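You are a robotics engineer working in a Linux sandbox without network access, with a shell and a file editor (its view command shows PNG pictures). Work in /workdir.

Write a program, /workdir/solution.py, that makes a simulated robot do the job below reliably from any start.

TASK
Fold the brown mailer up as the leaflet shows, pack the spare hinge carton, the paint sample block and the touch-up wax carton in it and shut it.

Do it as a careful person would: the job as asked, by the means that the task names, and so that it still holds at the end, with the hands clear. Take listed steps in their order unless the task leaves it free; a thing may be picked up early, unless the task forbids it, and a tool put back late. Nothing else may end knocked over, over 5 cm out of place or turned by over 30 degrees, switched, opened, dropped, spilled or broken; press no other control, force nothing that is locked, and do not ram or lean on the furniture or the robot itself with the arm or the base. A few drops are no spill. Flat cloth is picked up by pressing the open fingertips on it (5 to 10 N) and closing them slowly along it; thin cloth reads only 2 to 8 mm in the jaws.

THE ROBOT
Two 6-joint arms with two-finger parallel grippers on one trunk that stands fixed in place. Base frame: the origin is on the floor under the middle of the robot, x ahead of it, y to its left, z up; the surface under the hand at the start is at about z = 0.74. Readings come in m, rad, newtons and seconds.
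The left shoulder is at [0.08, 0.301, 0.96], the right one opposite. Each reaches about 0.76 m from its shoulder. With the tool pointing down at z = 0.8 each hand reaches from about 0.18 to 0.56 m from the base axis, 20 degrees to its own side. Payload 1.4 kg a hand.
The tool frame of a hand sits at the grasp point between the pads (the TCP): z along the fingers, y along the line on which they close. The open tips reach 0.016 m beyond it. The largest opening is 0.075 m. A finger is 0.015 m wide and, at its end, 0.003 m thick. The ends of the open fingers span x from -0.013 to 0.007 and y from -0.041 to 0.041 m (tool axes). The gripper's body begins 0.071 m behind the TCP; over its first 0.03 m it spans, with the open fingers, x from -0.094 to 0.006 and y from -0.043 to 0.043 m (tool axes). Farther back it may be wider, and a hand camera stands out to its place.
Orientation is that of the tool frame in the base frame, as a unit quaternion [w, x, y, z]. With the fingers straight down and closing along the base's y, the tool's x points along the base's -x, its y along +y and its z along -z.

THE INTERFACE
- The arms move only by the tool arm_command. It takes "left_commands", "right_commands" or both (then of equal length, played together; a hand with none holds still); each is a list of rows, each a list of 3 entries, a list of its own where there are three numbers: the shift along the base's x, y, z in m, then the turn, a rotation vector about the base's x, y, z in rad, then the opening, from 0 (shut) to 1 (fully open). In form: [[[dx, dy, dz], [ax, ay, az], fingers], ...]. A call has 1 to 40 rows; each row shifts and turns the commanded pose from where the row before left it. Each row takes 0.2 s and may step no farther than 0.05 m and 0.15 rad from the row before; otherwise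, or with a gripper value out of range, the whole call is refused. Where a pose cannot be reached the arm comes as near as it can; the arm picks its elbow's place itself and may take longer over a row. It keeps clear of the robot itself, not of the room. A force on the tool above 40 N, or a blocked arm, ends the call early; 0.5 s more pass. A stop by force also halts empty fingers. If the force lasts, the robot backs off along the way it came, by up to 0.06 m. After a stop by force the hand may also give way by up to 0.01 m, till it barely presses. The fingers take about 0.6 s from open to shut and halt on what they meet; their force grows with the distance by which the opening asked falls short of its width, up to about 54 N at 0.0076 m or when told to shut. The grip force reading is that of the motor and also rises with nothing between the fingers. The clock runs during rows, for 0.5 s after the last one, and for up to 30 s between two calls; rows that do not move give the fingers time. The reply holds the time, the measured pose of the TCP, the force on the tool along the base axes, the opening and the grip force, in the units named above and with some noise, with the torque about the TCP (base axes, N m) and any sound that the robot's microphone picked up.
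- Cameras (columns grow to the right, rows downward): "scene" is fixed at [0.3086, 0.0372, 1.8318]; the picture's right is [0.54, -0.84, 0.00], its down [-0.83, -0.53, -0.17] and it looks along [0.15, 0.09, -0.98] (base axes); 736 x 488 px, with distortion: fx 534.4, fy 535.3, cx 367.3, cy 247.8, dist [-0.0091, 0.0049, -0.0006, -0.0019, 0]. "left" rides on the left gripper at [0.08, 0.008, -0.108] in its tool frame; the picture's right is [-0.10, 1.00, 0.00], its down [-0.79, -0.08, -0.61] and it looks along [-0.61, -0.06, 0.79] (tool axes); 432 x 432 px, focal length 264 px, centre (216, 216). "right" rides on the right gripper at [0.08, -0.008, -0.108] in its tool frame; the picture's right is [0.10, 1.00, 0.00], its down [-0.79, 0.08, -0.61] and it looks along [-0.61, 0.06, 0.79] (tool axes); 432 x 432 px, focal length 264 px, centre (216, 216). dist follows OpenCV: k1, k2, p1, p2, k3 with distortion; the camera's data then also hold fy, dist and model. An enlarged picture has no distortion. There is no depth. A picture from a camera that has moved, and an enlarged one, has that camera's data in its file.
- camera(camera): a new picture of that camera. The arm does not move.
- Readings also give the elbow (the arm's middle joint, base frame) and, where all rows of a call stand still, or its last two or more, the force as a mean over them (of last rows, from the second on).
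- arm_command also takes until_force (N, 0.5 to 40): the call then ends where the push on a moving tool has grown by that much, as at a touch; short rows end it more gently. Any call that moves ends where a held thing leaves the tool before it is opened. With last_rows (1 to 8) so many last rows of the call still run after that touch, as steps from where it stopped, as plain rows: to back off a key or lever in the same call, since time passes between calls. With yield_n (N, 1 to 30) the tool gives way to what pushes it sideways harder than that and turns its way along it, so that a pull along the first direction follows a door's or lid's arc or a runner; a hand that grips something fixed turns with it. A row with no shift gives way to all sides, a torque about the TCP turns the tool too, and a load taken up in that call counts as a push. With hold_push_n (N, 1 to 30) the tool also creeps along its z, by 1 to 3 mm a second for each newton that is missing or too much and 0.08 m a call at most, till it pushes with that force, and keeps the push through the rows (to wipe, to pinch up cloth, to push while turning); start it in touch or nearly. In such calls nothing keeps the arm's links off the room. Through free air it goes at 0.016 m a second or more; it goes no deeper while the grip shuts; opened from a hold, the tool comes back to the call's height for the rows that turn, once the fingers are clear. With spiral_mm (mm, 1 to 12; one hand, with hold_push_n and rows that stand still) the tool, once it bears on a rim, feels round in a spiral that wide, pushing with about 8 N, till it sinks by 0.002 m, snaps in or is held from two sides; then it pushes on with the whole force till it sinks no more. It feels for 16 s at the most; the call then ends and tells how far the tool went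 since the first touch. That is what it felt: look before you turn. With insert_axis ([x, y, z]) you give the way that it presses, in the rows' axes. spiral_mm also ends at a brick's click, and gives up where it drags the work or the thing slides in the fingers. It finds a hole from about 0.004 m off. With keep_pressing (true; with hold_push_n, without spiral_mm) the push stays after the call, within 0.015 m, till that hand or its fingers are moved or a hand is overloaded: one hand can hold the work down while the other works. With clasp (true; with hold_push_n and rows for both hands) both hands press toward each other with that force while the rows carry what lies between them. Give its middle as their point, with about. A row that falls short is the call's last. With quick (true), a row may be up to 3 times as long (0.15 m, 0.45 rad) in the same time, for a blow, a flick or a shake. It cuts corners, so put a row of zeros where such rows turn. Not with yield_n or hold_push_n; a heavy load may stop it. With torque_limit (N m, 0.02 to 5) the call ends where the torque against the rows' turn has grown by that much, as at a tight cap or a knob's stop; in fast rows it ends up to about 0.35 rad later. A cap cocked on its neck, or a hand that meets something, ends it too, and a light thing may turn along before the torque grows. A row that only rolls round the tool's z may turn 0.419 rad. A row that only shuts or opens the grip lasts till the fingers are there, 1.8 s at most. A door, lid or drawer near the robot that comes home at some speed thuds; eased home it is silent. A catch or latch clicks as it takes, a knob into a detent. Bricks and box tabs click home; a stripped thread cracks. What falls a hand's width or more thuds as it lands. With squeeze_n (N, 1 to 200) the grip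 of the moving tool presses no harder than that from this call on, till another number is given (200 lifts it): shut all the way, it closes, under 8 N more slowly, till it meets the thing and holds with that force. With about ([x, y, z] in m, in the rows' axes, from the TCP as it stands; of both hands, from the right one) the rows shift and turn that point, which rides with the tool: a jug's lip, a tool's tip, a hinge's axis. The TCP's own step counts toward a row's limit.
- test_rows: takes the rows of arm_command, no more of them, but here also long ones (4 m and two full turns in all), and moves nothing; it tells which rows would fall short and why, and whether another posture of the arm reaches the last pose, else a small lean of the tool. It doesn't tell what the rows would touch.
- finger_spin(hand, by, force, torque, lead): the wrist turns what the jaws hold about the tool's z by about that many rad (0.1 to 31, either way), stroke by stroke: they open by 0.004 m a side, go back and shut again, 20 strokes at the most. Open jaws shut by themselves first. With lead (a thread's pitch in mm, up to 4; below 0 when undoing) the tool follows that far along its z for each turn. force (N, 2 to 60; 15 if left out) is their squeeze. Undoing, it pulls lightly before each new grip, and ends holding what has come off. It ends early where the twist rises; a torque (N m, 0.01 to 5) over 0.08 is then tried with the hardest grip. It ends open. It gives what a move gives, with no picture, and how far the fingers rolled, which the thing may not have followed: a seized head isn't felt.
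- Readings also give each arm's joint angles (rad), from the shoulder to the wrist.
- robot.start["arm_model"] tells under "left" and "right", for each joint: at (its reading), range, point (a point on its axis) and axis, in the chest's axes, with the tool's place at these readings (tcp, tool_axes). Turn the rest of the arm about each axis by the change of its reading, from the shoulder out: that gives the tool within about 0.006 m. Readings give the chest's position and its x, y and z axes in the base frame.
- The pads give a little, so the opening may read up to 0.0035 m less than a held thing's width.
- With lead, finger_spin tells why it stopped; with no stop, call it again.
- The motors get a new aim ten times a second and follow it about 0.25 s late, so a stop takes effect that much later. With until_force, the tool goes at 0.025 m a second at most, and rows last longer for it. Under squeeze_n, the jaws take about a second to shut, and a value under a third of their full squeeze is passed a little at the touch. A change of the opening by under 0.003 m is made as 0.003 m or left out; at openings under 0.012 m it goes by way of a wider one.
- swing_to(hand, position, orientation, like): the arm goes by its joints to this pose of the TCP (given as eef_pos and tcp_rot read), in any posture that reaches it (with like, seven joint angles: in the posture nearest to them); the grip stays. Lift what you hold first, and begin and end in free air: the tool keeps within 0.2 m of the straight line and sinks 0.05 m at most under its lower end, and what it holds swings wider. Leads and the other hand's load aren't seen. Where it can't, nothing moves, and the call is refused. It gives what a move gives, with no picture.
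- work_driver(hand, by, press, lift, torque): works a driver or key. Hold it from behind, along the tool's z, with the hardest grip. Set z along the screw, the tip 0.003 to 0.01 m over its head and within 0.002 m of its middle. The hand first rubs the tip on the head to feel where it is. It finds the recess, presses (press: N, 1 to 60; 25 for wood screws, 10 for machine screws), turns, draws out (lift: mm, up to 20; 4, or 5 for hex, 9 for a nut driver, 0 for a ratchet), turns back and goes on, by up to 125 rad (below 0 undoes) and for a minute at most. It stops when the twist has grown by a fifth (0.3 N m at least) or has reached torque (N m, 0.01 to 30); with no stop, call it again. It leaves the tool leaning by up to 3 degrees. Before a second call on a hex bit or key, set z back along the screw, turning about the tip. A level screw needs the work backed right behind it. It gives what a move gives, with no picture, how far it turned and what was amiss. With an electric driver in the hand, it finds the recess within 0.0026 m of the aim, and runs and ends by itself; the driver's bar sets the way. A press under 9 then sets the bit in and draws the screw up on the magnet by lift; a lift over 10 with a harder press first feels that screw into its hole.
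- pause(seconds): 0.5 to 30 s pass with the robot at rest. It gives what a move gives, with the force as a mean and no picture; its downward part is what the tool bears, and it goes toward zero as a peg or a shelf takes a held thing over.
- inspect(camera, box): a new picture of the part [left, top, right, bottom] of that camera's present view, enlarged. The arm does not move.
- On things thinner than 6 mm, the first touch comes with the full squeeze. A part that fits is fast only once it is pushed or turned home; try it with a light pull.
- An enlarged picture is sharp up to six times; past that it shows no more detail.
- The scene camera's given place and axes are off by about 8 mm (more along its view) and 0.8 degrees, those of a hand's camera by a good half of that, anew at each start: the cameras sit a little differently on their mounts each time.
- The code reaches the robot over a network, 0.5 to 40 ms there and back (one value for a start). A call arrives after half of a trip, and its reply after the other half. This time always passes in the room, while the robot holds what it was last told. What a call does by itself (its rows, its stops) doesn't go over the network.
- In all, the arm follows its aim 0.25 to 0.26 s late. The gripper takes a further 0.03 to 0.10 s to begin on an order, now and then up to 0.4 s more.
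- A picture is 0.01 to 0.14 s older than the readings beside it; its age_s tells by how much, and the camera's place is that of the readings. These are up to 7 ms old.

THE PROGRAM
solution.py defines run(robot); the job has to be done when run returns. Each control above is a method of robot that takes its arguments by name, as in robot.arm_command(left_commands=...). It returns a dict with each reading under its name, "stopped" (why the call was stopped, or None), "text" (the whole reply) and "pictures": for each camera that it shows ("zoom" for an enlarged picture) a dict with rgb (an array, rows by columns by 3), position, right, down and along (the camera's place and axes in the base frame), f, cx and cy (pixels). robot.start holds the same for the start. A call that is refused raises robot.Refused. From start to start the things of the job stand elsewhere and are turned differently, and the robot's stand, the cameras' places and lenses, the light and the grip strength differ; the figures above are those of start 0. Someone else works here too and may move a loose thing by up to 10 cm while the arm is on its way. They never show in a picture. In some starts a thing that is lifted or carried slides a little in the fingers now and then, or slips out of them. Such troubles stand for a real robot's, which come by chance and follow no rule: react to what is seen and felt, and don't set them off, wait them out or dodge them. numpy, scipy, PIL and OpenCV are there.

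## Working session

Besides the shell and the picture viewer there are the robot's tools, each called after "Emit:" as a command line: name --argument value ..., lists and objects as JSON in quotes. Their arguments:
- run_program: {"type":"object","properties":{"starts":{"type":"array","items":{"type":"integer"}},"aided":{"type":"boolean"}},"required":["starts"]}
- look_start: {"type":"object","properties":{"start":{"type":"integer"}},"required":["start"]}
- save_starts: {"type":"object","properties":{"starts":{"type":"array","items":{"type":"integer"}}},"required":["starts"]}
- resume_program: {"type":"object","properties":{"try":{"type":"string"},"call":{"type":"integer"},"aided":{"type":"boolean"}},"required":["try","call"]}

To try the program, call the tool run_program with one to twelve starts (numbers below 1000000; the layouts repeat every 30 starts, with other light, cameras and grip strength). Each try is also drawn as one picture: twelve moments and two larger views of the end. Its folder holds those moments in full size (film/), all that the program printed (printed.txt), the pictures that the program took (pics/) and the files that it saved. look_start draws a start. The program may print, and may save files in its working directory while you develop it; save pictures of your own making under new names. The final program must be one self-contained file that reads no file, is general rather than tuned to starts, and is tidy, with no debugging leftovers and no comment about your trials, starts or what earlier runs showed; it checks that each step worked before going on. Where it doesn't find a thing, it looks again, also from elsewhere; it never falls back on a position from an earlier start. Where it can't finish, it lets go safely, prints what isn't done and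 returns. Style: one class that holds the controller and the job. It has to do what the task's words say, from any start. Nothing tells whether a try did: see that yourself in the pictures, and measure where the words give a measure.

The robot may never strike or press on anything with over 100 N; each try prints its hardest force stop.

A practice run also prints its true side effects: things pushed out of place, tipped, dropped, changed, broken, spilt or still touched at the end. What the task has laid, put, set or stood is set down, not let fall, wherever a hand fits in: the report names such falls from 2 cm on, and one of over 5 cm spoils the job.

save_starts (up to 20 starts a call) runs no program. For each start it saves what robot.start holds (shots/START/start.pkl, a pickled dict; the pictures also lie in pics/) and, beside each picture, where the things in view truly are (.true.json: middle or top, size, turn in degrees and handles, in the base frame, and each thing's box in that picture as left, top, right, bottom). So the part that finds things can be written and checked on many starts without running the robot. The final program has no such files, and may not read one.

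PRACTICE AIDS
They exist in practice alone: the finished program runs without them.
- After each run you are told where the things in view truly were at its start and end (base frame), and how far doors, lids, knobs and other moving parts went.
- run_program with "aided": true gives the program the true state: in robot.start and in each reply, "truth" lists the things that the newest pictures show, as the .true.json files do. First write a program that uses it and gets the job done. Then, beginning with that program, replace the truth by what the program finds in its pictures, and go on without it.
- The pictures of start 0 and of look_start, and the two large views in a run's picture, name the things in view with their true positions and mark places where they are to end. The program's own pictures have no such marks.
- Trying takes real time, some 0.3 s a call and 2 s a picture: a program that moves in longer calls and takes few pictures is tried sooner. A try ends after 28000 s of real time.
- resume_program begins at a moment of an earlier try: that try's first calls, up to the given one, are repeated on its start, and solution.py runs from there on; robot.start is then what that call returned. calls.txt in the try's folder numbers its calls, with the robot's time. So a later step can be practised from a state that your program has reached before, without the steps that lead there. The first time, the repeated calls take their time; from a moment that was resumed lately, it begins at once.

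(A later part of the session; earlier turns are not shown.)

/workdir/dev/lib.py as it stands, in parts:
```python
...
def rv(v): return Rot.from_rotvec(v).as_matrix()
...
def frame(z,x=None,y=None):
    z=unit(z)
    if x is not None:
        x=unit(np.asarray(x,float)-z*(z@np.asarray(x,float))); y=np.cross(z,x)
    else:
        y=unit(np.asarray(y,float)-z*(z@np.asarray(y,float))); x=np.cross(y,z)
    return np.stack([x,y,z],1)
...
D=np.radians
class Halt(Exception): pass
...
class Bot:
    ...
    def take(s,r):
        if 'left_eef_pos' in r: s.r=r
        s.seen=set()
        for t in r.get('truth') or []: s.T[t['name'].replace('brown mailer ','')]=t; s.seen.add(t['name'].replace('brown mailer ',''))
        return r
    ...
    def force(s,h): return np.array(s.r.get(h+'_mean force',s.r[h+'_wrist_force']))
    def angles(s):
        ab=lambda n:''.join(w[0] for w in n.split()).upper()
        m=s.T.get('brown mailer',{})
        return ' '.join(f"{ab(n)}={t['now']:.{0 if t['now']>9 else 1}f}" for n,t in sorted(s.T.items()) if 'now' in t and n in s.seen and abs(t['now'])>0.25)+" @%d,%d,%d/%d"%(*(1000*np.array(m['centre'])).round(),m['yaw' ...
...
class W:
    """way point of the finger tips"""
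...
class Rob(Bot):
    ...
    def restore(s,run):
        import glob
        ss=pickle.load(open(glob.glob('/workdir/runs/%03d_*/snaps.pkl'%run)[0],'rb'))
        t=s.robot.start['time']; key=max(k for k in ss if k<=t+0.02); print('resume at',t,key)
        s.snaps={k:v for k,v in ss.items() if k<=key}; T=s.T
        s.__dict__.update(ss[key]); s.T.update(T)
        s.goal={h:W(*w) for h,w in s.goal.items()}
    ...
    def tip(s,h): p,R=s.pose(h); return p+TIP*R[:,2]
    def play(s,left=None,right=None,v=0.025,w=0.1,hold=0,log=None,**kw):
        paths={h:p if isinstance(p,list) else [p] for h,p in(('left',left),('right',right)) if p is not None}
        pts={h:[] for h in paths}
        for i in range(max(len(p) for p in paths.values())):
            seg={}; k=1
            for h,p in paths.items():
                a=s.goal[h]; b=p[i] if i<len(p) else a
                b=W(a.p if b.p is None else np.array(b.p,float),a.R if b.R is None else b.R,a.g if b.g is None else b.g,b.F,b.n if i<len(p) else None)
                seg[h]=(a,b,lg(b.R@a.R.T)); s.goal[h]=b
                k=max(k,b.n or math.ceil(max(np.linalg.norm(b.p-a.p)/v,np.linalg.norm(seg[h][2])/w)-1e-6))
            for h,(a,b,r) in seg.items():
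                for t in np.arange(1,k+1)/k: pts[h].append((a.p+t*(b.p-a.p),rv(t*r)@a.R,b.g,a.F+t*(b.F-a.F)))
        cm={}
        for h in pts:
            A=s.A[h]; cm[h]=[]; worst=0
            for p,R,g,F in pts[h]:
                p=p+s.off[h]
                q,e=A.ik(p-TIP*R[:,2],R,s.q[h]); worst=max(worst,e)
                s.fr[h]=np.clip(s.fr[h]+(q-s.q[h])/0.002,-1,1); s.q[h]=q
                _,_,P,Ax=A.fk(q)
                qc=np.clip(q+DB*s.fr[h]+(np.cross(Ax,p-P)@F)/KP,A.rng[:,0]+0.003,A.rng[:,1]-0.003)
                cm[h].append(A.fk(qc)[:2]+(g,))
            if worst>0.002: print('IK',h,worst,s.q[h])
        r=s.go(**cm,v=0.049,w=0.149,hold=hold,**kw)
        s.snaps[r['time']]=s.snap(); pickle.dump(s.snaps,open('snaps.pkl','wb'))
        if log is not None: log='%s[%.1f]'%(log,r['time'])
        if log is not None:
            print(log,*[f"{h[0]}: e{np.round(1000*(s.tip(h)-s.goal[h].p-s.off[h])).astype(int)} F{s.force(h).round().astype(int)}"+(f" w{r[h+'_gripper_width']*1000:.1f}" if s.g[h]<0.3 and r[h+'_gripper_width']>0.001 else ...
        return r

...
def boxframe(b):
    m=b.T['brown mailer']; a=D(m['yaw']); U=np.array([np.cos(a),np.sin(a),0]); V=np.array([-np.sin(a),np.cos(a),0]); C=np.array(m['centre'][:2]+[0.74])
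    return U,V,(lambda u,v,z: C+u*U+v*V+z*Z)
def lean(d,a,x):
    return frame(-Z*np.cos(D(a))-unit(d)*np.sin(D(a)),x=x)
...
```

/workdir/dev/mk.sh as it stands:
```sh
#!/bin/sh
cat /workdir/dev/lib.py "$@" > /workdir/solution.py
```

Emit:
resume_program --try "027_start16" --call 5 --aided true

```text
start 16: the program ran to its end; ended at 133 s after 59 calls; force stops 0; side effects: spares is still touched; picture: runs/028_start16/film.png
truly, at the start (base frame, m): brown mailer middle [0.429, -0.071, 0.741], turned 0.0 degrees; spare hinge carton middle [0.408, 0.501, 0.75], turned -63.0 degrees; brown mailer inside top [0.429, -0.067, 0.743], turned 0.0 degrees; paint sample block middle [0.252, 0.528, 0.748], turned -93.0 degrees; touch-up wax carton middle [0.399, -0.301, 0.749], turned 15.0 degrees; brown mailer left wall top middle [0.257, -0.071, 0.741], turned to 0.0 degrees (shut 90.0, open 0.0); brown mailer left outer wall middle [0.293, -0.071, 0.741], turned to 0.0 degrees (shut 90.0, open 0.0); brown mailer left inner wall middle [0.222, -0.071, 0.741], turned to 0.0 degrees (shut 90.0, open 0.0); brown mailer left back ear middle [0.301, 0.021, 0.741], turned to 0.0 degrees (shut 90.0, open 0.0); brown mailer left front ear middle [0.302, -0.164, 0.741], turned to -0.0 degrees (shut 90.0, open 0.0); brown mailer back wall middle [0.429, 0.023, 0.741], turned to -0.0 degrees (shut 90.0, open 0.0); brown mailer left lid wing middle [0.312, 0.116, 0.741], turned to 0.0 degrees (shut 90.0, open 0.0); brown mailer front wall middle [0.429, -0.165, 0.741], turned to 0.0 degrees (shut 90.0, open 0.0); brown mailer lid middle [0.429, 0.115, 0.741], turned to -0.0 degrees (shut 90.0, open 0.0); brown mailer right outer wall middle [0.565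, -0.071, 0.741], turned to 0.0 degrees (shut 90.0, open 0.0); brown mailer right back ear middle [0.556, 0.022, 0.741], turned to 0.0 degrees (shut 90.0, open 0.0)
truly, at the end (base frame, m): brown mailer middle [0.429, -0.071, 0.741], turned 0.0 degrees; spare hinge carton middle [0.408, 0.501, 0.75], turned -63.0 degrees; brown mailer inside top [0.429, -0.067, 0.743], turned 0.0 degrees; paint sample block middle [0.252, 0.528, 0.748], turned -93.0 degrees; touch-up wax carton middle [0.335, -0.488, 0.749], turned 9.0 degrees; brown mailer back wall middle [0.429, 0.023, 0.741], turned to 0.0 degrees (shut 90.0, open 0.0); brown mailer front wall middle [0.429, -0.165, 0.742], turned to 1.3 degrees (shut 90.0, open 0.0); brown mailer right front ear middle [0.557, -0.163, 0.742], turned to -0.0 degrees (shut 90.0, open 0.0); brown mailer right back ear middle [0.556, 0.022, 0.741], turned to 0.0 degrees (shut 90.0, open 0.0); brown mailer right outer wall middle [0.565, -0.07, 0.741], turned to 0.0 degrees (shut 90.0, open 0.0); brown mailer lid middle [0.429, 0.116, 0.741], turned to -0.0 degrees (shut 90.0, open 0.0); brown mailer right wall top middle [0.601, -0.07, 0.742], turned to -0.0 degrees (shut 90.0, open 0.0); brown mailer left back ear middle [0.301, 0.022, 0.742], turned to 0.0 degrees (shut 90.0, open 0.0); brown mailer left outer wall middle [0.293, -0.071, 0.742], turned to 0.0 degrees (shut 90.0, open 0.0); brown mailer right lid wing middle [0.545, 0.117, 0.741], turned to 0.0 degrees (shut 90.0, open 0.0); brown mailer right inner wall middle [0.636, -0.07, 0.742], turned to -0.0 degrees (shut 90.0, open 0.0)
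truly, parts that move: brown mailer left wall top turns from 90 (shut) to 0 (open) degrees: 0 at the start, 0 to 0 on the way, 0 at the end; brown mailer left outer wall turns from 90 (shut) to 0 (open) degrees: 0 at the start, 0 to 0 on the way, 0 at the end; brown mailer left inner wall turns from 90 (shut) to 0 (open) degrees: 0 at the start, 0 to 0 on the way, 0 at the end; brown mailer left back ear turns from 90 (shut) to 0 (open) degrees: 0 at the start, 0 to 0 on the way, 0 at the end; brown mailer left front ear turns from 90 (shut) to 0 (open) degrees: -0 at the start, -0 to -0 on the way, -0 at the end; brown mailer back wall turns from 90 (shut) to 0 (open) degrees: -0 at the start, -0 to -0 on the way, 0 at the end; brown mailer left lid wing turns from 90 (shut) to 0 (open) degrees: 0 at the start, 0 to 0 on the way, 0 at the end; brown mailer front wall turns from 90 (shut) to 0 (open) degrees: 0 at the start, 0 to 5.8 on the way, 1.3 at the end
resume at 24.3 24.3
True
open15 z0=-2.6 -0.0(8,1) -0.0(8,0) -0.0(42,8)
open8 z0=-2.0 -0.0(9,1) 0.1(9,0) 1.2(9,-3) 0.3(45,9)
open25 z0=-3.9 0.3(7,1) -0.0(38,12)
[ 6.8266  1.2037 -0.9742]
corner1 z0=-3.3 -0.0(9,1) 0.1(9,0) 2.3(9,-2) 5.8(9,-2)
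[-5.8513  1.0317 -0.835 ]
corner-1 z0=-0.5 0.5(7,2) 1.0(7,0) 1.8(7,-3) 0.3(42,13)
shut5 z0=-2.8 0.3(9,1) 0.7(9,0) 3.8(9,-1) 0.6(44,7)
shut15 z0=-3.3 0.5(8,1) 0.7(9,0) 1.0(43,9)
plusx z0=-1.4 0.8(9,1) 1.2(9,0) 1.3(41,11)
```

```bash
cd /workdir; cat > dev/f1.py <<'E'
def main(robot):
    b=Rob(robot); b.restore(27)
    U,V,P=boxframe(b); u0=0.04
    def trial(g,la,ti,ya,N=8):
        R=rv(Z*D(ya))@rv(V*D(ti))@lean(-V,la,-U)
        pt=R@np.array([0 if not ti else -0.007 if ti>0 else 0.006,-0.0375 if g else 0.003,0])
        def Q(v,z,F=(0,0,0),n=None): return W(P(u0,v,z)-pt,R,g,F=F,n=n)
        b.play(right=[Q(-0.145,0.03)])
        if b.T['front wall']['now']>0.15: b.play(right=[Q(-0.115,0.02),Q(-0.115,0.003),W(F=-4*Z,n=2),Q(-0.115,0.02),Q(-0.145,0.02)],v=0.01)
        b.play(right=[Q(-0.14,0.0),W(F=-3*Z,n=3)],v=0.01,hold=3)
        z0=(b.tip('right')+pt)[2]-0.74
        b.play(right=[Q(-0.126,z0,F=-2.5*Z+3*V,n=4),W(F=N*V-2.5*Z,n=4),Q(-0.126,z0+0.003,F=N*V,n=4)],v=0.005)
        out=[]
        for z,f in ((0.007,0.7),(0.011,1.5),(0.015,2.5),(0.019,3.5)):
            b.play(right=Q(-0.126,z0+z,F=N*V+f*Z),v=0.001,hold=2); e=b.tip('right')-b.goal['right'].p
            out.append('%.1f(%d)'%(b.T['front wall']['now'],e[2]*1000))
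            if e@V>0.03: out[-1]='X'; break
        print(g,la,ti,ya,N,'z0=%.1f'%(z0*1000),*out)
        b.play(right=[W(F=(0,0,0),n=3),Q(-0.15,0.025)],v=0.02)
    for a in ((1,15,8,10),(1,12,20,0),(1,12,20,10),(1,12,-20,0),(1,12,-20,-10),(1,15,0,15),(1,15,0,-15),(1,25,15,15),(0,8,15,0),(0,8,-15,0),(0,8,10,15),(0,0,10,10),(1,15,8,10,12),(1,15,8,10,5)):
        trial(*a)
E
sh dev/mk.sh dev/f1.py
```

```text
(no output)
```

Emit:
resume_program --try "027_start16" --call 5 --aided true

```text
start 16: the program ran to its end; ended at 44 s after 10 calls; force stops 1, the hardest at 48 N; side effects: spares is still touched; picture: runs/029_start16/film.png
truly, at the start (base frame, m): brown mailer middle [0.429, -0.071, 0.741], turned 0.0 degrees; spare hinge carton middle [0.408, 0.501, 0.75], turned -63.0 degrees; brown mailer inside top [0.429, -0.067, 0.743], turned 0.0 degrees; paint sample block middle [0.252, 0.528, 0.748], turned -93.0 degrees; touch-up wax carton middle [0.399, -0.301, 0.749], turned 15.0 degrees; brown mailer left wall top middle [0.257, -0.071, 0.741], turned to 0.0 degrees (shut 90.0, open 0.0); brown mailer left outer wall middle [0.293, -0.071, 0.741], turned to 0.0 degrees (shut 90.0, open 0.0); brown mailer left inner wall middle [0.222, -0.071, 0.741], turned to 0.0 degrees (shut 90.0, open 0.0); brown mailer left back ear middle [0.301, 0.021, 0.741], turned to 0.0 degrees (shut 90.0, open 0.0); brown mailer left front ear middle [0.302, -0.164, 0.741], turned to -0.0 degrees (shut 90.0, open 0.0); brown mailer back wall middle [0.429, 0.023, 0.741], turned to -0.0 degrees (shut 90.0, open 0.0); brown mailer left lid wing middle [0.312, 0.116, 0.741], turned to 0.0 degrees (shut 90.0, open 0.0); brown mailer front wall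 middle [0.429, -0.165, 0.741], turned to 0.0 degrees (shut 90.0, open 0.0); brown mailer lid middle [0.429, 0.115, 0.741], turned to -0.0 degrees (shut 90.0, open 0.0); brown mailer right outer wall middle [0.565, -0.071, 0.741], turned to 0.0 degrees (shut 90.0, open 0.0); brown mailer right back ear middle [0.556, 0.022, 0.741], turned to 0.0 degrees (shut 90.0, open 0.0)
truly, at the end (base frame, m): brown mailer middle [0.429, -0.071, 0.741], turned 0.0 degrees; spare hinge carton middle [0.408, 0.501, 0.75], turned -63.0 degrees; brown mailer inside top [0.429, -0.067, 0.743], turned 0.0 degrees; paint sample block middle [0.252, 0.528, 0.748], turned -93.0 degrees; touch-up wax carton middle [0.335, -0.488, 0.749], turned 9.0 degrees; brown mailer right front ear middle [0.557, -0.163, 0.742], turned to 0.0 degrees (shut 90.0, open 0.0); brown mailer back wall middle [0.429, 0.023, 0.742], turned to 0.0 degrees (shut 90.0, open 0.0); brown mailer front wall middle [0.429, -0.165, 0.742], turned to 0.2 degrees (shut 90.0, open 0.0); brown mailer right outer wall middle [0.565, -0.071, 0.742], turned to 0.0 degrees (shut 90.0, open 0.0); brown mailer right back ear middle [0.556, 0.022, 0.742], turned to 0.0 degrees (shut 90.0, open 0.0); brown mailer right wall top middle [0.601, -0.071, 0.742], turned to -0.0 degrees (shut 90.0, open 0.0); brown mailer lid middle [0.429, 0.115, 0.742], turned to -0.0 degrees (shut 90.0, open 0.0); brown mailer right inner wall middle [0.636, -0.071, 0.742], turned to -0.0 degrees (shut 90.0, open 0.0); brown mailer left back ear middle [0.301, 0.021, 0.742], turned to 0.0 degrees (shut 90.0, open 0.0); brown mailer left outer wall middle [0.293, -0.071, 0.742], turned to 0.0 degrees (shut 90.0, open 0.0); brown mailer right lid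 wing middle [0.545, 0.116, 0.742], turned to 0.0 degrees (shut 90.0, open 0.0)
truly, parts that move: brown mailer left wall top turns from 90 (shut) to 0 (open) degrees: 0 at the start, 0 to 0 on the way, 0 at the end; brown mailer left outer wall turns from 90 (shut) to 0 (open) degrees: 0 at the start, 0 to 0 on the way, 0 at the end; brown mailer left inner wall turns from 90 (shut) to 0 (open) degrees: 0 at the start, 0 to 0 on the way, 0 at the end; brown mailer left back ear turns from 90 (shut) to 0 (open) degrees: 0 at the start, 0 to 0 on the way, 0 at the end; brown mailer left front ear turns from 90 (shut) to 0 (open) degrees: -0 at the start, -0 to -0 on the way, -0 at the end; brown mailer back wall turns from 90 (shut) to 0 (open) degrees: -0 at the start, -0 to -0 on the way, 0 at the end; brown mailer left lid wing turns from 90 (shut) to 0 (open) degrees: 0 at the start, 0 to 0 on the way, 0 at the end; brown mailer front wall turns from 90 (shut) to 0 (open) degrees: 0 at the start, 0 to 6.6 on the way, 0.2 at the end
resume at 24.3 24.3
1 15 8 10 8 z0=-4.3 0.5(-2) 4.2(-2) 6.6(-2) X
IK right 0.05206298551323895 [0.1615 1.4619 0.2777 1.5359 1.3083 0.1602]
IK right 0.05378537460847625 [0.1616 1.4796 0.2852 1.5359 1.3084 0.1595]
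NOTE {'stops so far': '1, the hardest at 48 N', 'stopped in row 10 (right hand)': 'the force on the tool passed its limit at 48 N (the readings are from after the stop); the commanded pose is now the measured one'}
STOP stopped in row 10 (right hand): the force on the tool passed its limit at 48 N (the readings are from after the stop); the commanded pose is now the measured one
halted
```

```bash
cd /workdir; python3 - <<'E'
s=open('/workdir/dev/lib.py').read()
s=s.replace("""            if worst>0.002: print('IK',h,worst,s.q[h])""","""            if worst>0.003: print('IK',h,worst,s.q[h]); raise Halt()""")
open('/workdir/dev/lib.py','w').write(s)
s=open('/workdir/dev/f1.py').read()
s=s.replace("u0=0.04\n","u0=-0.04\n    b.play(left=[W(b.tip('left')+0.02*Z),W(P(-0.03,0.025,0.02)),W(P(-0.03,0.025,0.0)),W(F=-22*Z,n=4)],v=0.01)\n")
s=s.replace("""    for a in ((1,15,8,10),(1,12,20,0),(1,12,20,10),(1,12,-20,0),(1,12,-20,-10),(1,15,0,15),(1,15,0,-15),(1,25,15,15),(0,8,15,0),(0,8,-15,0),(0,8,10,15),(0,0,10,10),(1,15,8,10,12),(1,15,8,10,5)):""","""    for a in ((1,15,8,10,13),(1,12,-20,0),(1,12,-20,-10),(1,12,-35,-5),(1,15,0,15),(1,15,0,-15),(1,15,0,30),(0,8,-15,0),(0,0,-20,-10),(0,0,8,10),(0,8,8,15),(0,8,8,35),(1,12,13,0),(1,12,13,10),(1,25,10,20)):""")
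open('/workdir/dev/f1.py','w').write(s)
E
sh dev/mk.sh dev/f1.py
```

```text
(no output)
```

Emit:
resume_program --try "027_start16" --call 5 --aided true

```text
start 16: the program ran to its end; ended at 243 s after 105 calls; force stops 0; side effects: spares is still touched; picture: runs/030_start16/film.png
truly, at the start (base frame, m): brown mailer middle [0.429, -0.071, 0.741], turned 0.0 degrees; spare hinge carton middle [0.408, 0.501, 0.75], turned -63.0 degrees; brown mailer inside top [0.429, -0.067, 0.743], turned 0.0 degrees; paint sample block middle [0.252, 0.528, 0.748], turned -93.0 degrees; touch-up wax carton middle [0.399, -0.301, 0.749], turned 15.0 degrees; brown mailer left wall top middle [0.257, -0.071, 0.741], turned to 0.0 degrees (shut 90.0, open 0.0); brown mailer left outer wall middle [0.293, -0.071, 0.741], turned to 0.0 degrees (shut 90.0, open 0.0); brown mailer left inner wall middle [0.222, -0.071, 0.741], turned to 0.0 degrees (shut 90.0, open 0.0); brown mailer left back ear middle [0.301, 0.021, 0.741], turned to 0.0 degrees (shut 90.0, open 0.0); brown mailer left front ear middle [0.302, -0.164, 0.741], turned to -0.0 degrees (shut 90.0, open 0.0); brown mailer back wall middle [0.429, 0.023, 0.741], turned to -0.0 degrees (shut 90.0, open 0.0); brown mailer left lid wing middle [0.312, 0.116, 0.741], turned to 0.0 degrees (shut 90.0, open 0.0); brown mailer front wall middle [0.429, -0.165, 0.741], turned to 0.0 degrees (shut 90.0, open 0.0); brown mailer lid middle [0.429, 0.115, 0.741], turned to -0.0 degrees (shut 90.0, open 0.0); brown mailer right outer wall middle [0.565, -0.071, 0.741], turned to 0.0 degrees (shut 90.0, open 0.0); brown mailer right back ear middle [0.556, 0.022, 0.741], turned to 0.0 degrees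 (shut 90.0, open 0.0)
truly, at the end (base frame, m): brown mailer middle [0.429, -0.071, 0.741], turned 0.0 degrees; spare hinge carton middle [0.408, 0.501, 0.75], turned -63.0 degrees; brown mailer inside top [0.429, -0.067, 0.743], turned 0.0 degrees; paint sample block middle [0.252, 0.528, 0.748], turned -93.0 degrees; touch-up wax carton middle [0.335, -0.488, 0.749], turned 9.0 degrees; brown mailer back wall middle [0.429, 0.023, 0.741], turned to 0.0 degrees (shut 90.0, open 0.0); brown mailer front wall middle [0.429, -0.164, 0.742], turned to 0.7 degrees (shut 90.0, open 0.0); brown mailer left front ear middle [0.301, -0.163, 0.742], turned to 0.0 degrees (shut 90.0, open 0.0); brown mailer left back ear middle [0.301, 0.022, 0.741], turned to 0.0 degrees (shut 90.0, open 0.0); brown mailer left outer wall middle [0.293, -0.071, 0.741], turned to 0.0 degrees (shut 90.0, open 0.0); brown mailer left wall top middle [0.257, -0.071, 0.742], turned to -0.0 degrees (shut 90.0, open 0.0); brown mailer lid middle [0.429, 0.116, 0.741], turned to -0.0 degrees (shut 90.0, open 0.0); brown mailer right back ear middle [0.556, 0.022, 0.741], turned to 0.0 degrees (shut 90.0, open 0.0); brown mailer left lid wing middle [0.313, 0.117, 0.741], turned to 0.0 degrees (shut 90.0, open 0.0); brown mailer right outer wall middle [0.565, -0.071, 0.741], turned to 0.0 degrees (shut 90.0, open 0.0); brown mailer left inner wall middle [0.222, -0.071, 0.742], turned to -0.0 degrees (shut 90.0, open 0.0)
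truly, parts that move: brown mailer left wall top turns from 90 (shut) to 0 (open) degrees: 0 at the start, 0 to 0 on the way, -0 at the end; brown mailer left outer wall turns from 90 (shut) to 0 (open) degrees: 0 at the start, 0 to 0 on the way, 0 at the end; brown mailer left inner wall turns from 90 (shut) to 0 (open) degrees: 0 at the start, 0 to 0 on the way, -0 at the end; brown mailer left back ear turns from 90 (shut) to 0 (open) degrees: 0 at the start, 0 to 0 on the way, 0 at the end; brown mailer left front ear turns from 90 (shut) to 0 (open) degrees: -0 at the start, -0 to -0 on the way, 0 at the end; brown mailer back wall turns from 90 (shut) to 0 (open) degrees: -0 at the start, -0 to -0 on the way, 0 at the end; brown mailer left lid wing turns from 90 (shut) to 0 (open) degrees: 0 at the start, 0 to 0 on the way, 0 at the end; brown mailer front wall turns from 90 (shut) to 0 (open) degrees: 0 at the start, 0 to 9.5 on the way, 0.7 at the end
resume at 24.3 24.3
1 15 8 10 13 z0=-4.1 1.6(-1) 6.8(0) 9.5(0) X
1 12 -20 0 8 z0=2.5 1.3(0) 4.1(-1) X
1 12 -20 -10 8 z0=2.9 0.4(-2) 4.8(0) X
1 12 -35 -5 8 z0=7.1 X
1 15 0 15 8 z0=-2.2 2.4(0) 4.2(-2) X
1 15 0 -15 8 z0=-2.4 X
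1 15 0 30 8 z0=-2.1 1.7(-1) 4.9(-1) X
0 8 -15 0 8 z0=-0.1 1.8(-1) X
0 0 -20 -10 8 z0=2.1 2.2(-1) X
0 0 8 10 8 z0=-3.4 1.9(-2) X
0 8 8 15 8 z0=-4.0 2.4(-1) 4.9(-2) X
0 8 8 35 8 z0=-3.3 1.7(-2) X
1 12 13 0 8 z0=-5.5 X
1 12 13 10 8 z0=-4.8 1.6(-1) 5.5(-1) X
1 25 10 20 8 z0=-5.4 2.4(0) X
```

```bash
cd /workdir
cat > dev/f2.py <<'E'
def main(robot):
    b=Rob(robot)
    U,V,P=boxframe(b)
    RL=frame(-Z+0.4*U,x=-U)
    b.play(left=W(P(-0.06,0.0,0.04),RL,0),right=W(P(0.14,0,0.04),lean(U,10,-V),0))
    b.play(left=[W(P(-0.06,0.0,0.003)),W(F=-30*Z,n=5)],v=0.01)
    def ramp(name,p,N,fs,R,g=0,pt=np.zeros(3)):
        b.play(right=W(p+0.02*Z-pt,R,g))
        b.play(right=[W(p-pt),W(F=-N*Z,n=4)],v=0.01,hold=2); t0=b.tip('right'); out=[]
        for f in fs:
            b.play(right=W(F=-N*Z-f*U,n=3),hold=3); F=b.force('right')
            out.append('%d:%d(%.0f,%.0f)'%(f,-(b.tip('right')-t0)@U*1000,F@U,F[2]))
            if -(b.tip('right')-t0)@U>0.035: break
        print(name,N,*out,b.angles())
        b.play(right=[W(b.tip('right'),n=4),W(b.tip('right')+0.03*Z)])
    ramp('shut on card',P(0.2,0,0.003),10,range(2,20,2),lean(U,10,-V))
    R=lean(U,20,-V); ramp('open on card',P(0.22,0,0.003),10,range(2,20,2),R,1,-0.0375*R[:,1]*np.sign(R[2,1]))
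    ramp('shut on table',P(0.30,0.05,0.0),10,range(2,20,2),lean(U,10,-V))
    b.play(left=[W(n=4),W(P(-0.1,0,0.06))])
    ramp('blank',P(0.06,0.03,0.003),20,range(2,24,2),lean(U,10,-V))
E
sh dev/mk.sh dev/f2.py
```

```text
(no output)
```

Emit:
run_program --starts '[0]' --aided true

```text
start 0: the program ran to its end; ended at 64 s after 35 calls; force stops 1, the hardest at 40 N; side effects: spares is still touched; picture: runs/031_start0/film.png
truly, at the start (base frame, m): brown mailer middle [0.43, 0.126, 0.741], turned -92.0 degrees; spare hinge carton middle [0.588, 0.294, 0.75], turned 22.0 degrees; brown mailer inside top [0.434, 0.126, 0.743], turned -92.0 degrees; paint sample block middle [0.302, 0.42, 0.748], turned -84.0 degrees; touch-up wax carton middle [0.298, -0.154, 0.749], turned -122.0 degrees; brown mailer right front ear middle [0.332, 0.002, 0.741], turned to -0.0 degrees (shut 90.0, open 0.0); brown mailer front wall middle [0.336, 0.13, 0.741], turned to 0.0 degrees (shut 90.0, open 0.0); brown mailer right outer wall middle [0.424, -0.01, 0.741], turned to 0.0 degrees (shut 90.0, open 0.0); brown mailer right wall top middle [0.423, -0.045, 0.741], turned to 0.0 degrees (shut 90.0, open 0.0); brown mailer right inner wall middle [0.422, -0.081, 0.741], turned to 0.0 degrees (shut 90.0, open 0.0); brown mailer left front ear middle [0.342, 0.257, 0.741], turned to -0.0 degrees (shut 90.0, open 0.0); brown mailer left wall top middle [0.436, 0.298, 0.741], turned to 0.0 degrees (shut 90.0, open 0.0); brown mailer left inner wall middle [0.438, 0.333, 0.741], turned to 0.0 degrees (shut 90.0, open 0.0); brown mailer left outer wall middle [0.435, 0.262, 0.741], turned to 0.0 degrees (shut 90.0, open 0.0); brown mailer right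 back ear middle [0.517, -0.005, 0.741], turned to 0.0 degrees (shut 90.0, open 0.0); brown mailer back wall middle [0.524, 0.123, 0.741], turned to -0.0 degrees (shut 90.0, open 0.0)
truly, at the end (base frame, m): brown mailer middle [0.429, 0.135, 0.741], turned -92.0 degrees; spare hinge carton middle [0.588, 0.294, 0.75], turned 22.0 degrees; brown mailer inside top [0.433, 0.135, 0.743], turned -92.0 degrees; paint sample block middle [0.302, 0.42, 0.748], turned -84.0 degrees; touch-up wax carton middle [0.298, -0.154, 0.749], turned -122.0 degrees; brown mailer left outer wall middle [0.433, 0.271, 0.742], turned to 0.1 degrees (shut 90.0, open 0.0); brown mailer right inner wall middle [0.422, -0.072, 0.743], turned to 0.4 degrees (shut 90.0, open 0.0); brown mailer right wall top middle [0.423, -0.037, 0.742], turned to 0.4 degrees (shut 90.0, open 0.0); brown mailer left wall top middle [0.434, 0.307, 0.742], turned to -0.0 degrees (shut 90.0, open 0.0); brown mailer left front ear middle [0.34, 0.265, 0.742], turned to 0.1 degrees (shut 90.0, open 0.0); brown mailer front wall middle [0.335, 0.138, 0.742], turned to 0.0 degrees (shut 90.0, open 0.0); brown mailer left back ear middle [0.525, 0.259, 0.742], turned to 0.1 degrees (shut 90.0, open 0.0); brown mailer back wall middle [0.523, 0.132, 0.742], turned to 0.0 degrees (shut 90.0, open 0.0); brown mailer right outer wall middle [0.424, -0.001, 0.742], turned to 0.6 degrees (shut 90.0, open 0.0); brown mailer right back ear middle [0.517, 0.005, 0.742], turned to 0.0 degrees (shut 90.0, open 0.0); brown mailer left inner wall middle [0.435, 0.342, 0.742], turned to -0.0 degrees (shut 90.0, open 0.0)
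truly, parts that move: brown mailer right front ear turns from 90 (shut) to 0 (open) degrees: -0 at the start, -0 to -0 on the way, 0 at the end; brown mailer front wall turns from 90 (shut) to 0 (open) degrees: 0 at the start, 0 to 0 on the way, 0 at the end; brown mailer right outer wall turns from 90 (shut) to 0 (open) degrees: 0 at the start, 0 to 0.6 on the way, 0.6 at the end; brown mailer right wall top turns from 90 (shut) to 0 (open) degrees: 0 at the start, -0.1 to 0.4 on the way, 0.4 at the end; brown mailer right inner wall turns from 90 (shut) to 0 (open) degrees: 0 at the start, 0 to 0.4 on the way, 0.4 at the end; brown mailer left front ear turns from 90 (shut) to 0 (open) degrees: -0 at the start, -0 to 0.1 on the way, 0.1 at the end; brown mailer left wall top turns from 90 (shut) to 0 (open) degrees: 0 at the start, 0 to 0 on the way, -0 at the end; brown mailer left inner wall turns from 90 (shut) to 0 (open) degrees: 0 at the start, 0 to 0 on the way, -0 at the end
shut on card 10 2:2(2,12) 4:3(4,13) 6:4(6,13) 8:4(7,13) 10:5(10,13) 12:6(10,13) 14:40(8,10)  @430,127,741/-92
open on card 10 2:1(2,14) 4:2(2,14) 6:3(5,14) 8:4(6,14) 10:4(9,14) 12:5(11,14) 14:6(12,14) 16:7(13,14) 18:67(4,5) RIW=0.3 @430,127,741/-92
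NOTE {'stops so far': '1, the hardest at 40 N', 'stopped in row 6 (right hand)': 'the force on the tool passed its limit at 40 N (the readings are from after the stop); the commanded pose is now the measured one'}
STOP stopped in row 6 (right hand): the force on the tool passed its limit at 40 N (the readings are from after the stop); the commanded pose is now the measured one
halted
```

```bash
cd /workdir; cat > dev/f1.py <<'E'
def main(robot):
    b=Rob(robot); b.restore(30)
    U,V,P=boxframe(b); u0=-0.04
    def trial(g,la,ti,ya,N,n,top):
        R=rv(Z*D(ya))@rv(V*D(ti))@lean(-V,la,-U)
        pt=R@np.array([0 if not ti else -0.007 if ti>0 else 0.006,-0.0375 if g else 0.003,0])
        def Q(v,z,F=(0,0,0),n=None): return W(P(u0,v,z)-pt,R,g,F=F,n=n)
        b.play(right=[Q(-0.145,0.03)])
        if b.T['front wall']['now']>0.15: b.play(right=[Q(-0.115,0.03),Q(-0.115,0.003),W(F=-6*Z,n=2),Q(-0.115,0.03),Q(-0.145,0.02)],v=0.01)
        a0=b.T['front wall']['now']
        b.play(right=[Q(-0.14,0.0),W(F=-3*Z,n=3)],v=0.01,hold=3)
        z0=(b.tip('right')+pt)[2]-0.74
        def arc(al):
            c,s=np.cos(D(al)),np.sin(D(al))
            return Q(-0.0615-0.0645*c,z0+0.003+0.0645*s,F=N*(c*V-s*Z)+min(4,al/3)*(c*Z+s*V),n=n)
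        b.play(right=[Q(-0.126,z0,F=-2.5*Z+3*V,n=4),W(F=N*V-2.5*Z,n=4),Q(-0.126,z0+0.002,F=N*V,n=2)]+[arc(top*k/3) for k in (1,2,3)],v=0.005)
        e=b.tip('right')-b.goal['right'].p
        print(g,la,ti,ya,N,n,'a0',a0,'->',b.T['front wall']['now'],(e*1000).round(),b.force('right'))
        if e@V<0.03:
            for i in range(3): b.take(robot.pause(seconds=1)); print('   ',b.T['front wall']['now'],((b.tip('right')-b.goal['right'].p)*1000).round(),b.force('right'))
        b.play(right=[W(F=(0,0,0),n=3),Q(-0.15,0.04)],v=0.02); print('   rest',b.T['front wall']['now'])
        return b.T['front wall']['now']
    for a in ((1,15,8,10,8,1,10),(1,15,8,10,13,1,12),(1,15,8,10,10,1,20),(1,15,8,10,13,1,25),(1,15,8,10,16,1,30)):
        if trial(*a)>4: break
E
sh dev/mk.sh dev/f1.py; sed -n 5,7p runs/030_start16/calls.txt
```

```text
5 24.3 s arm_command
6 28.0 s arm_command
7 29.6 s arm_command
```

Emit:
resume_program --try "030_start16" --call 6 --aided true

```text
start 16: the program ran to its end; ended at 87 s after 32 calls; force stops 0; side effects: spares is still touched; picture: runs/032_start16/film.png
truly, at the start (base frame, m): brown mailer middle [0.429, -0.071, 0.741], turned 0.0 degrees; spare hinge carton middle [0.408, 0.501, 0.75], turned -63.0 degrees; brown mailer inside top [0.429, -0.067, 0.743], turned 0.0 degrees; paint sample block middle [0.252, 0.528, 0.748], turned -93.0 degrees; touch-up wax carton middle [0.399, -0.301, 0.749], turned 15.0 degrees; brown mailer left wall top middle [0.257, -0.071, 0.741], turned to 0.0 degrees (shut 90.0, open 0.0); brown mailer left outer wall middle [0.293, -0.071, 0.741], turned to 0.0 degrees (shut 90.0, open 0.0); brown mailer left inner wall middle [0.222, -0.071, 0.741], turned to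 0.0 degrees (shut 90.0, open 0.0); brown mailer left back ear middle [0.301, 0.021, 0.741], turned to 0.0 degrees (shut 90.0, open 0.0); brown mailer left front ear middle [0.302, -0.164, 0.741], turned to -0.0 degrees (shut 90.0, open 0.0); brown mailer back wall middle [0.429, 0.023, 0.741], turned to -0.0 degrees (shut 90.0, open 0.0); brown mailer left lid wing middle [0.312, 0.116, 0.741], turned to 0.0 degrees (shut 90.0, open 0.0); brown mailer front wall middle [0.429, -0.165, 0.741], turned to 0.0 degrees (shut 90.0, open 0.0); brown mailer lid middle [0.429, 0.115, 0.741], turned to -0.0 degrees (shut 90.0, open 0.0); brown mailer right outer wall middle [0.565, -0.071, 0.741], turned to 0.0 degrees (shut 90.0, open 0.0); brown mailer right back ear middle [0.556, 0.022, 0.741], turned to 0.0 degrees (shut 90.0, open 0.0)
truly, at the end (base frame, m): brown mailer middle [0.428, -0.07, 0.741], turned 0.0 degrees; spare hinge carton middle [0.408, 0.501, 0.75], turned -63.0 degrees; brown mailer inside top [0.428, -0.066, 0.743], turned 0.0 degrees; paint sample block middle [0.252, 0.528, 0.748], turned -93.0 degrees; touch-up wax carton middle [0.335, -0.488, 0.749], turned 9.0 degrees; brown mailer back wall middle [0.429, 0.025, 0.742], turned to 0.0 degrees (shut 90.0, open 0.0); brown mailer front wall middle [0.428, -0.163, 0.742], turned to 0.1 degrees (shut 90.0, open 0.0); brown mailer left front ear middle [0.3, -0.161, 0.742], turned to -0.0 degrees (shut 90.0, open 0.0); brown mailer left back ear middle [0.302, 0.024, 0.742], turned to 0.0 degrees (shut 90.0, open 0.0); brown mailer left outer wall middle [0.292, -0.069, 0.742], turned to 0.0 degrees (shut 90.0, open 0.0); brown mailer left wall top middle [0.256, -0.068, 0.742], turned to -0.0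 degrees (shut 90.0, open 0.0); brown mailer lid middle [0.43, 0.117, 0.742], turned to -0.0 degrees (shut 90.0, open 0.0); brown mailer right back ear middle [0.556, 0.022, 0.742], turned to 0.0 degrees (shut 90.0, open 0.0); brown mailer left lid wing middle [0.313, 0.118, 0.742], turned to 0.0 degrees (shut 90.0, open 0.0); brown mailer right outer wall middle [0.564, -0.07, 0.742], turned to 0.0 degrees (shut 90.0, open 0.0); brown mailer left inner wall middle [0.221, -0.068, 0.742], turned to -0.0 degrees (shut 90.0, open 0.0)
truly, parts that move: brown mailer left wall top turns from 90 (shut) to 0 (open) degrees: 0 at the start, 0 to 0 on the way, -0 at the end; brown mailer left outer wall turns from 90 (shut) to 0 (open) degrees: 0 at the start, 0 to 0 on the way, 0 at the end; brown mailer left inner wall turns from 90 (shut) to 0 (open) degrees: 0 at the start, 0 to 0 on the way, -0 at the end; brown mailer left back ear turns from 90 (shut) to 0 (open) degrees: 0 at the start, 0 to 0 on the way, 0 at the end; brown mailer left front ear turns from 90 (shut) to 0 (open) degrees: -0 at the start, -0 to -0 on the way, -0 at the end; brown mailer back wall turns from 90 (shut) to 0 (open) degrees: -0 at the start, -0 to -0 on the way, 0 at the end; brown mailer left lid wing turns from 90 (shut) to 0 (open) degrees: 0 at the start, 0 to 0 on the way, 0 at the end; brown mailer front wall turns from 90 (shut) to 0 (open) degrees: 0 at the start, 0 to 14.8 on the way, 0.1 at the end
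resume at 28.0 28.0
1 15 8 10 8 1 a0 0.0 -> 7.0 [ 2.  8. -1.] [ 1.  -8.4 -2. ]
    0.1 [ 0. 42. 15.] [-0.5  -0.51 -1.47]
    0.1 [ 0. 42. 16.] [-0.55 -0.25 -1.78]
    0.1 [ 1. 42. 16.] [-0.51 -0.38 -1.68]
   rest 0.1
1 15 8 10 13 1 a0 0.1 -> 9.2 [ 4. 10. -2.] [  0.4 -11.   -3.4]
    9.5 [ 4. 10. -2.] [ -0.04 -11.16  -3.31]
    9.8 [ 4. 10. -2.] [  0.04 -11.25  -3.31]
    10.1 [ 4. 11. -1.] [  0.16 -11.29  -3.4 ]
   rest 0.0
1 15 8 10 10 1 a0 0.0 -> -0.0 [ 1. 41.  7.] [-0.3  0.8 -2.6]
   rest -0.0
1 15 8 10 13 1 a0 -0.0 -> 14.5 [  4.   7. -10.] [ -0.6 -12.7  -3.7]
    0.0 [ 3. 64. 12.] [ 0.04 -1.11 -1.72]
    0.0 [ 3. 65. 13.] [-0.01 -0.01 -1.47]
    0.0 [ 3. 65. 13.] [ 0.27 -0.03 -1.55]
   rest 0.0
1 15 8 10 16 1 a0 0.0 -> 13.6 [  7.   6. -16.] [  0.  -14.8  -2.9]
    14.2 [  6.   6. -16.] [ -0.11 -14.96  -3.18]
    14.5 [  6.   7. -15.] [ -0.08 -14.78  -2.93]
    14.8 [  6.   7. -15.] [ -0.19 -14.63  -2.62]
   rest 0.1
```

```bash
cd /workdir
cat > dev/f1.py <<'E'
def main(robot):
    b=Rob(robot); b.restore(30)
    U,V,P=boxframe(b); u0=-0.04
    def trial(la,ti,ya,N,steps):
        def Q(v,z,la,F=(0,0,0),n=None):
            R=rv(U*D(la-12))@rv(Z*D(ya))@rv(V*D(ti))@lean(-V,12,-U)
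            return W(P(u0,v,z)-R@np.array([-0.006 if ti>0 else 0.004,-0.0375,0]),R,1,F=F,n=n)
        b.play(right=[Q(-0.145,0.03,la)])
        if b.T['front wall']['now']>0.15: b.play(right=[Q(-0.115,0.03,la),Q(-0.115,0.003,la),W(F=-6*Z,n=2),Q(-0.115,0.03,la),Q(-0.145,0.02,la)],v=0.01)
        b.play(right=[Q(-0.14,0.0,la),W(F=-3*Z,n=3)],v=0.01,hold=3)
        z0=(b.tip('right')-b.goal['right'].p)[2]
        def arc(al,la):
            c,s=np.cos(D(al)),np.sin(D(al))
            return Q(-0.0615-0.0645*c,z0+0.004+0.0645*s,la,F=N*(c*V-s*Z)+min(5,al/3)*(c*Z+s*V),n=4)
        b.play(right=[Q(-0.126,z0,la,F=-2.5*Z+3*V,n=4),W(F=N*V-2.5*Z,n=4),Q(-0.126,z0+0.002,la,F=N*V,n=2)],v=0.005)
        out=[]
        for al,l in steps:
            b.play(right=arc(al,l),hold=2); e=b.tip('right')-b.goal['right'].p; F=b.force('right')
            out.append('%.0f(%d;%.0f,%.0f)'%(b.T['front wall']['now'],e[2]*1000,F@V,F[2]))
            if e@V>0.03: out[-1]='X'; break
        b.play(right=[W(b.tip('right'),F=(0,0,0),n=4),W(b.tip('right')-0.03*V)],v=0.02)
        print(la,ti,ya,N,*out,'rest',b.T['front wall']['now'])
    S=((3,15),(4,25),(6,35),(9,40),(12,45),(15,45))
    trial(12,10,12,9,S); trial(12,-15,-12,9,S); trial(12,-15,-12,9,((3,12),(6,12),(9,12),(12,12)))
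    trial(12,-15,-12,13,S+((20,45),(30,45),(45,45)))
E
sh dev/mk.sh dev/f1.py
```

```text
(no output)
```

Emit:
resume_program --try "030_start16" --call 6 --aided true

```text
start 16: the program ran to its end; ended at 90 s after 31 calls; force stops 0; side effects: spares is still touched; picture: runs/033_start16/film.png
truly, at the start (base frame, m): brown mailer middle [0.429, -0.071, 0.741], turned 0.0 degrees; spare hinge carton middle [0.408, 0.501, 0.75], turned -63.0 degrees; brown mailer inside top [0.429, -0.067, 0.743], turned 0.0 degrees; paint sample block middle [0.252, 0.528, 0.748], turned -93.0 degrees; touch-up wax carton middle [0.399, -0.301, 0.749], turned 15.0 degrees; brown mailer left wall top middle [0.257, -0.071, 0.741], turned to 0.0 degrees (shut 90.0, open 0.0); brown mailer left outer wall middle [0.293, -0.071, 0.741], turned to 0.0 degrees (shut 90.0, open 0.0); brown mailer left inner wall middle [0.222, -0.071, 0.741], turned to 0.0 degrees (shut 90.0, open 0.0); brown mailer left back ear middle [0.301, 0.021, 0.741], turned to 0.0 degrees (shut 90.0, open 0.0); brown mailer left front ear middle [0.302, -0.164, 0.741], turned to -0.0 degrees (shut 90.0, open 0.0); brown mailer back wall middle [0.429, 0.023, 0.741], turned to -0.0 degrees (shut 90.0, open 0.0); brown mailer left lid wing middle [0.312, 0.116, 0.741], turned to 0.0 degrees (shut 90.0, open 0.0); brown mailer front wall middle [0.429, -0.165, 0.741], turned to 0.0 degrees (shut 90.0, open 0.0); brown mailer lid middle [0.429, 0.115, 0.741], turned to -0.0 degrees (shut 90.0, open 0.0); brown mailer right outer wall middle [0.565, -0.071, 0.741], turned to 0.0 degrees (shut 90.0, open 0.0); brown mailer right back ear middle [0.556, 0.022, 0.741], turned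 to 0.0 degrees (shut 90.0, open 0.0)
truly, at the end (base frame, m): brown mailer middle [0.429, -0.071, 0.741], turned 0.0 degrees; spare hinge carton middle [0.408, 0.501, 0.75], turned -63.0 degrees; brown mailer inside top [0.429, -0.067, 0.743], turned 0.0 degrees; paint sample block middle [0.252, 0.528, 0.748], turned -93.0 degrees; touch-up wax carton middle [0.335, -0.488, 0.749], turned 9.0 degrees; brown mailer back wall middle [0.429, 0.024, 0.741], turned to 0.0 degrees (shut 90.0, open 0.0); brown mailer front wall middle [0.429, -0.164, 0.742], turned to 0.0 degrees (shut 90.0, open 0.0); brown mailer left front ear middle [0.301, -0.163, 0.742], turned to 0.0 degrees (shut 90.0, open 0.0); brown mailer left back ear middle [0.301, 0.022, 0.742], turned to 0.0 degrees (shut 90.0, open 0.0); brown mailer left outer wall middle [0.293, -0.071, 0.741], turned to 0.0 degrees (shut 90.0, open 0.0); brown mailer left wall top middle [0.257, -0.071, 0.742], turned to -0.0 degrees (shut 90.0, open 0.0); brown mailer lid middle [0.428, 0.116, 0.741], turned to -0.0 degrees (shut 90.0, open 0.0); brown mailer right back ear middle [0.556, 0.022, 0.742], turned to 0.0 degrees (shut 90.0, open 0.0); brown mailer left lid wing middle [0.312, 0.116, 0.741], turned to 0.0 degrees (shut 90.0, open 0.0); brown mailer right outer wall middle [0.565, -0.071, 0.742], turned to 0.0 degrees (shut 90.0, open 0.0); brown mailer left inner wall middle [0.221, -0.071, 0.742], turned to -0.0 degrees (shut 90.0, open 0.0)
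truly, parts that move: brown mailer left wall top turns from 90 (shut) to 0 (open) degrees: 0 at the start, 0 to 0 on the way, -0 at the end; brown mailer left outer wall turns from 90 (shut) to 0 (open) degrees: 0 at the start, 0 to 0 on the way, 0 at the end; brown mailer left inner wall turns from 90 (shut) to 0 (open) degrees: 0 at the start, 0 to 0 on the way, -0 at the end; brown mailer left back ear turns from 90 (shut) to 0 (open) degrees: 0 at the start, 0 to 0 on the way, 0 at the end; brown mailer left front ear turns from 90 (shut) to 0 (open) degrees: -0 at the start, -0 to -0 on the way, 0 at the end; brown mailer back wall turns from 90 (shut) to 0 (open) degrees: -0 at the start, -0 to -0 on the way, 0 at the end; brown mailer left lid wing turns from 90 (shut) to 0 (open) degrees: 0 at the start, 0 to 0 on the way, 0 at the end; brown mailer front wall turns from 90 (shut) to 0 (open) degrees: 0 at the start, 0 to 6.8 on the way, 0 at the end
resume at 28.0 28.0
12 10 12 9 2(-2;-5,-2) 3(-3;-6,-3) X rest 0.3
12 -15 -12 9 2(-1;-5,-2) 4(-2;-6,-3) X rest 0.2
12 -15 -12 9 1(-1;-8,-3) 4(-2;-7,-3) 7(-1;-7,-4) X rest -0.0
12 -15 -12 13 1(-1;-8,-2) 4(-1;-9,-3) X rest 0.0
```

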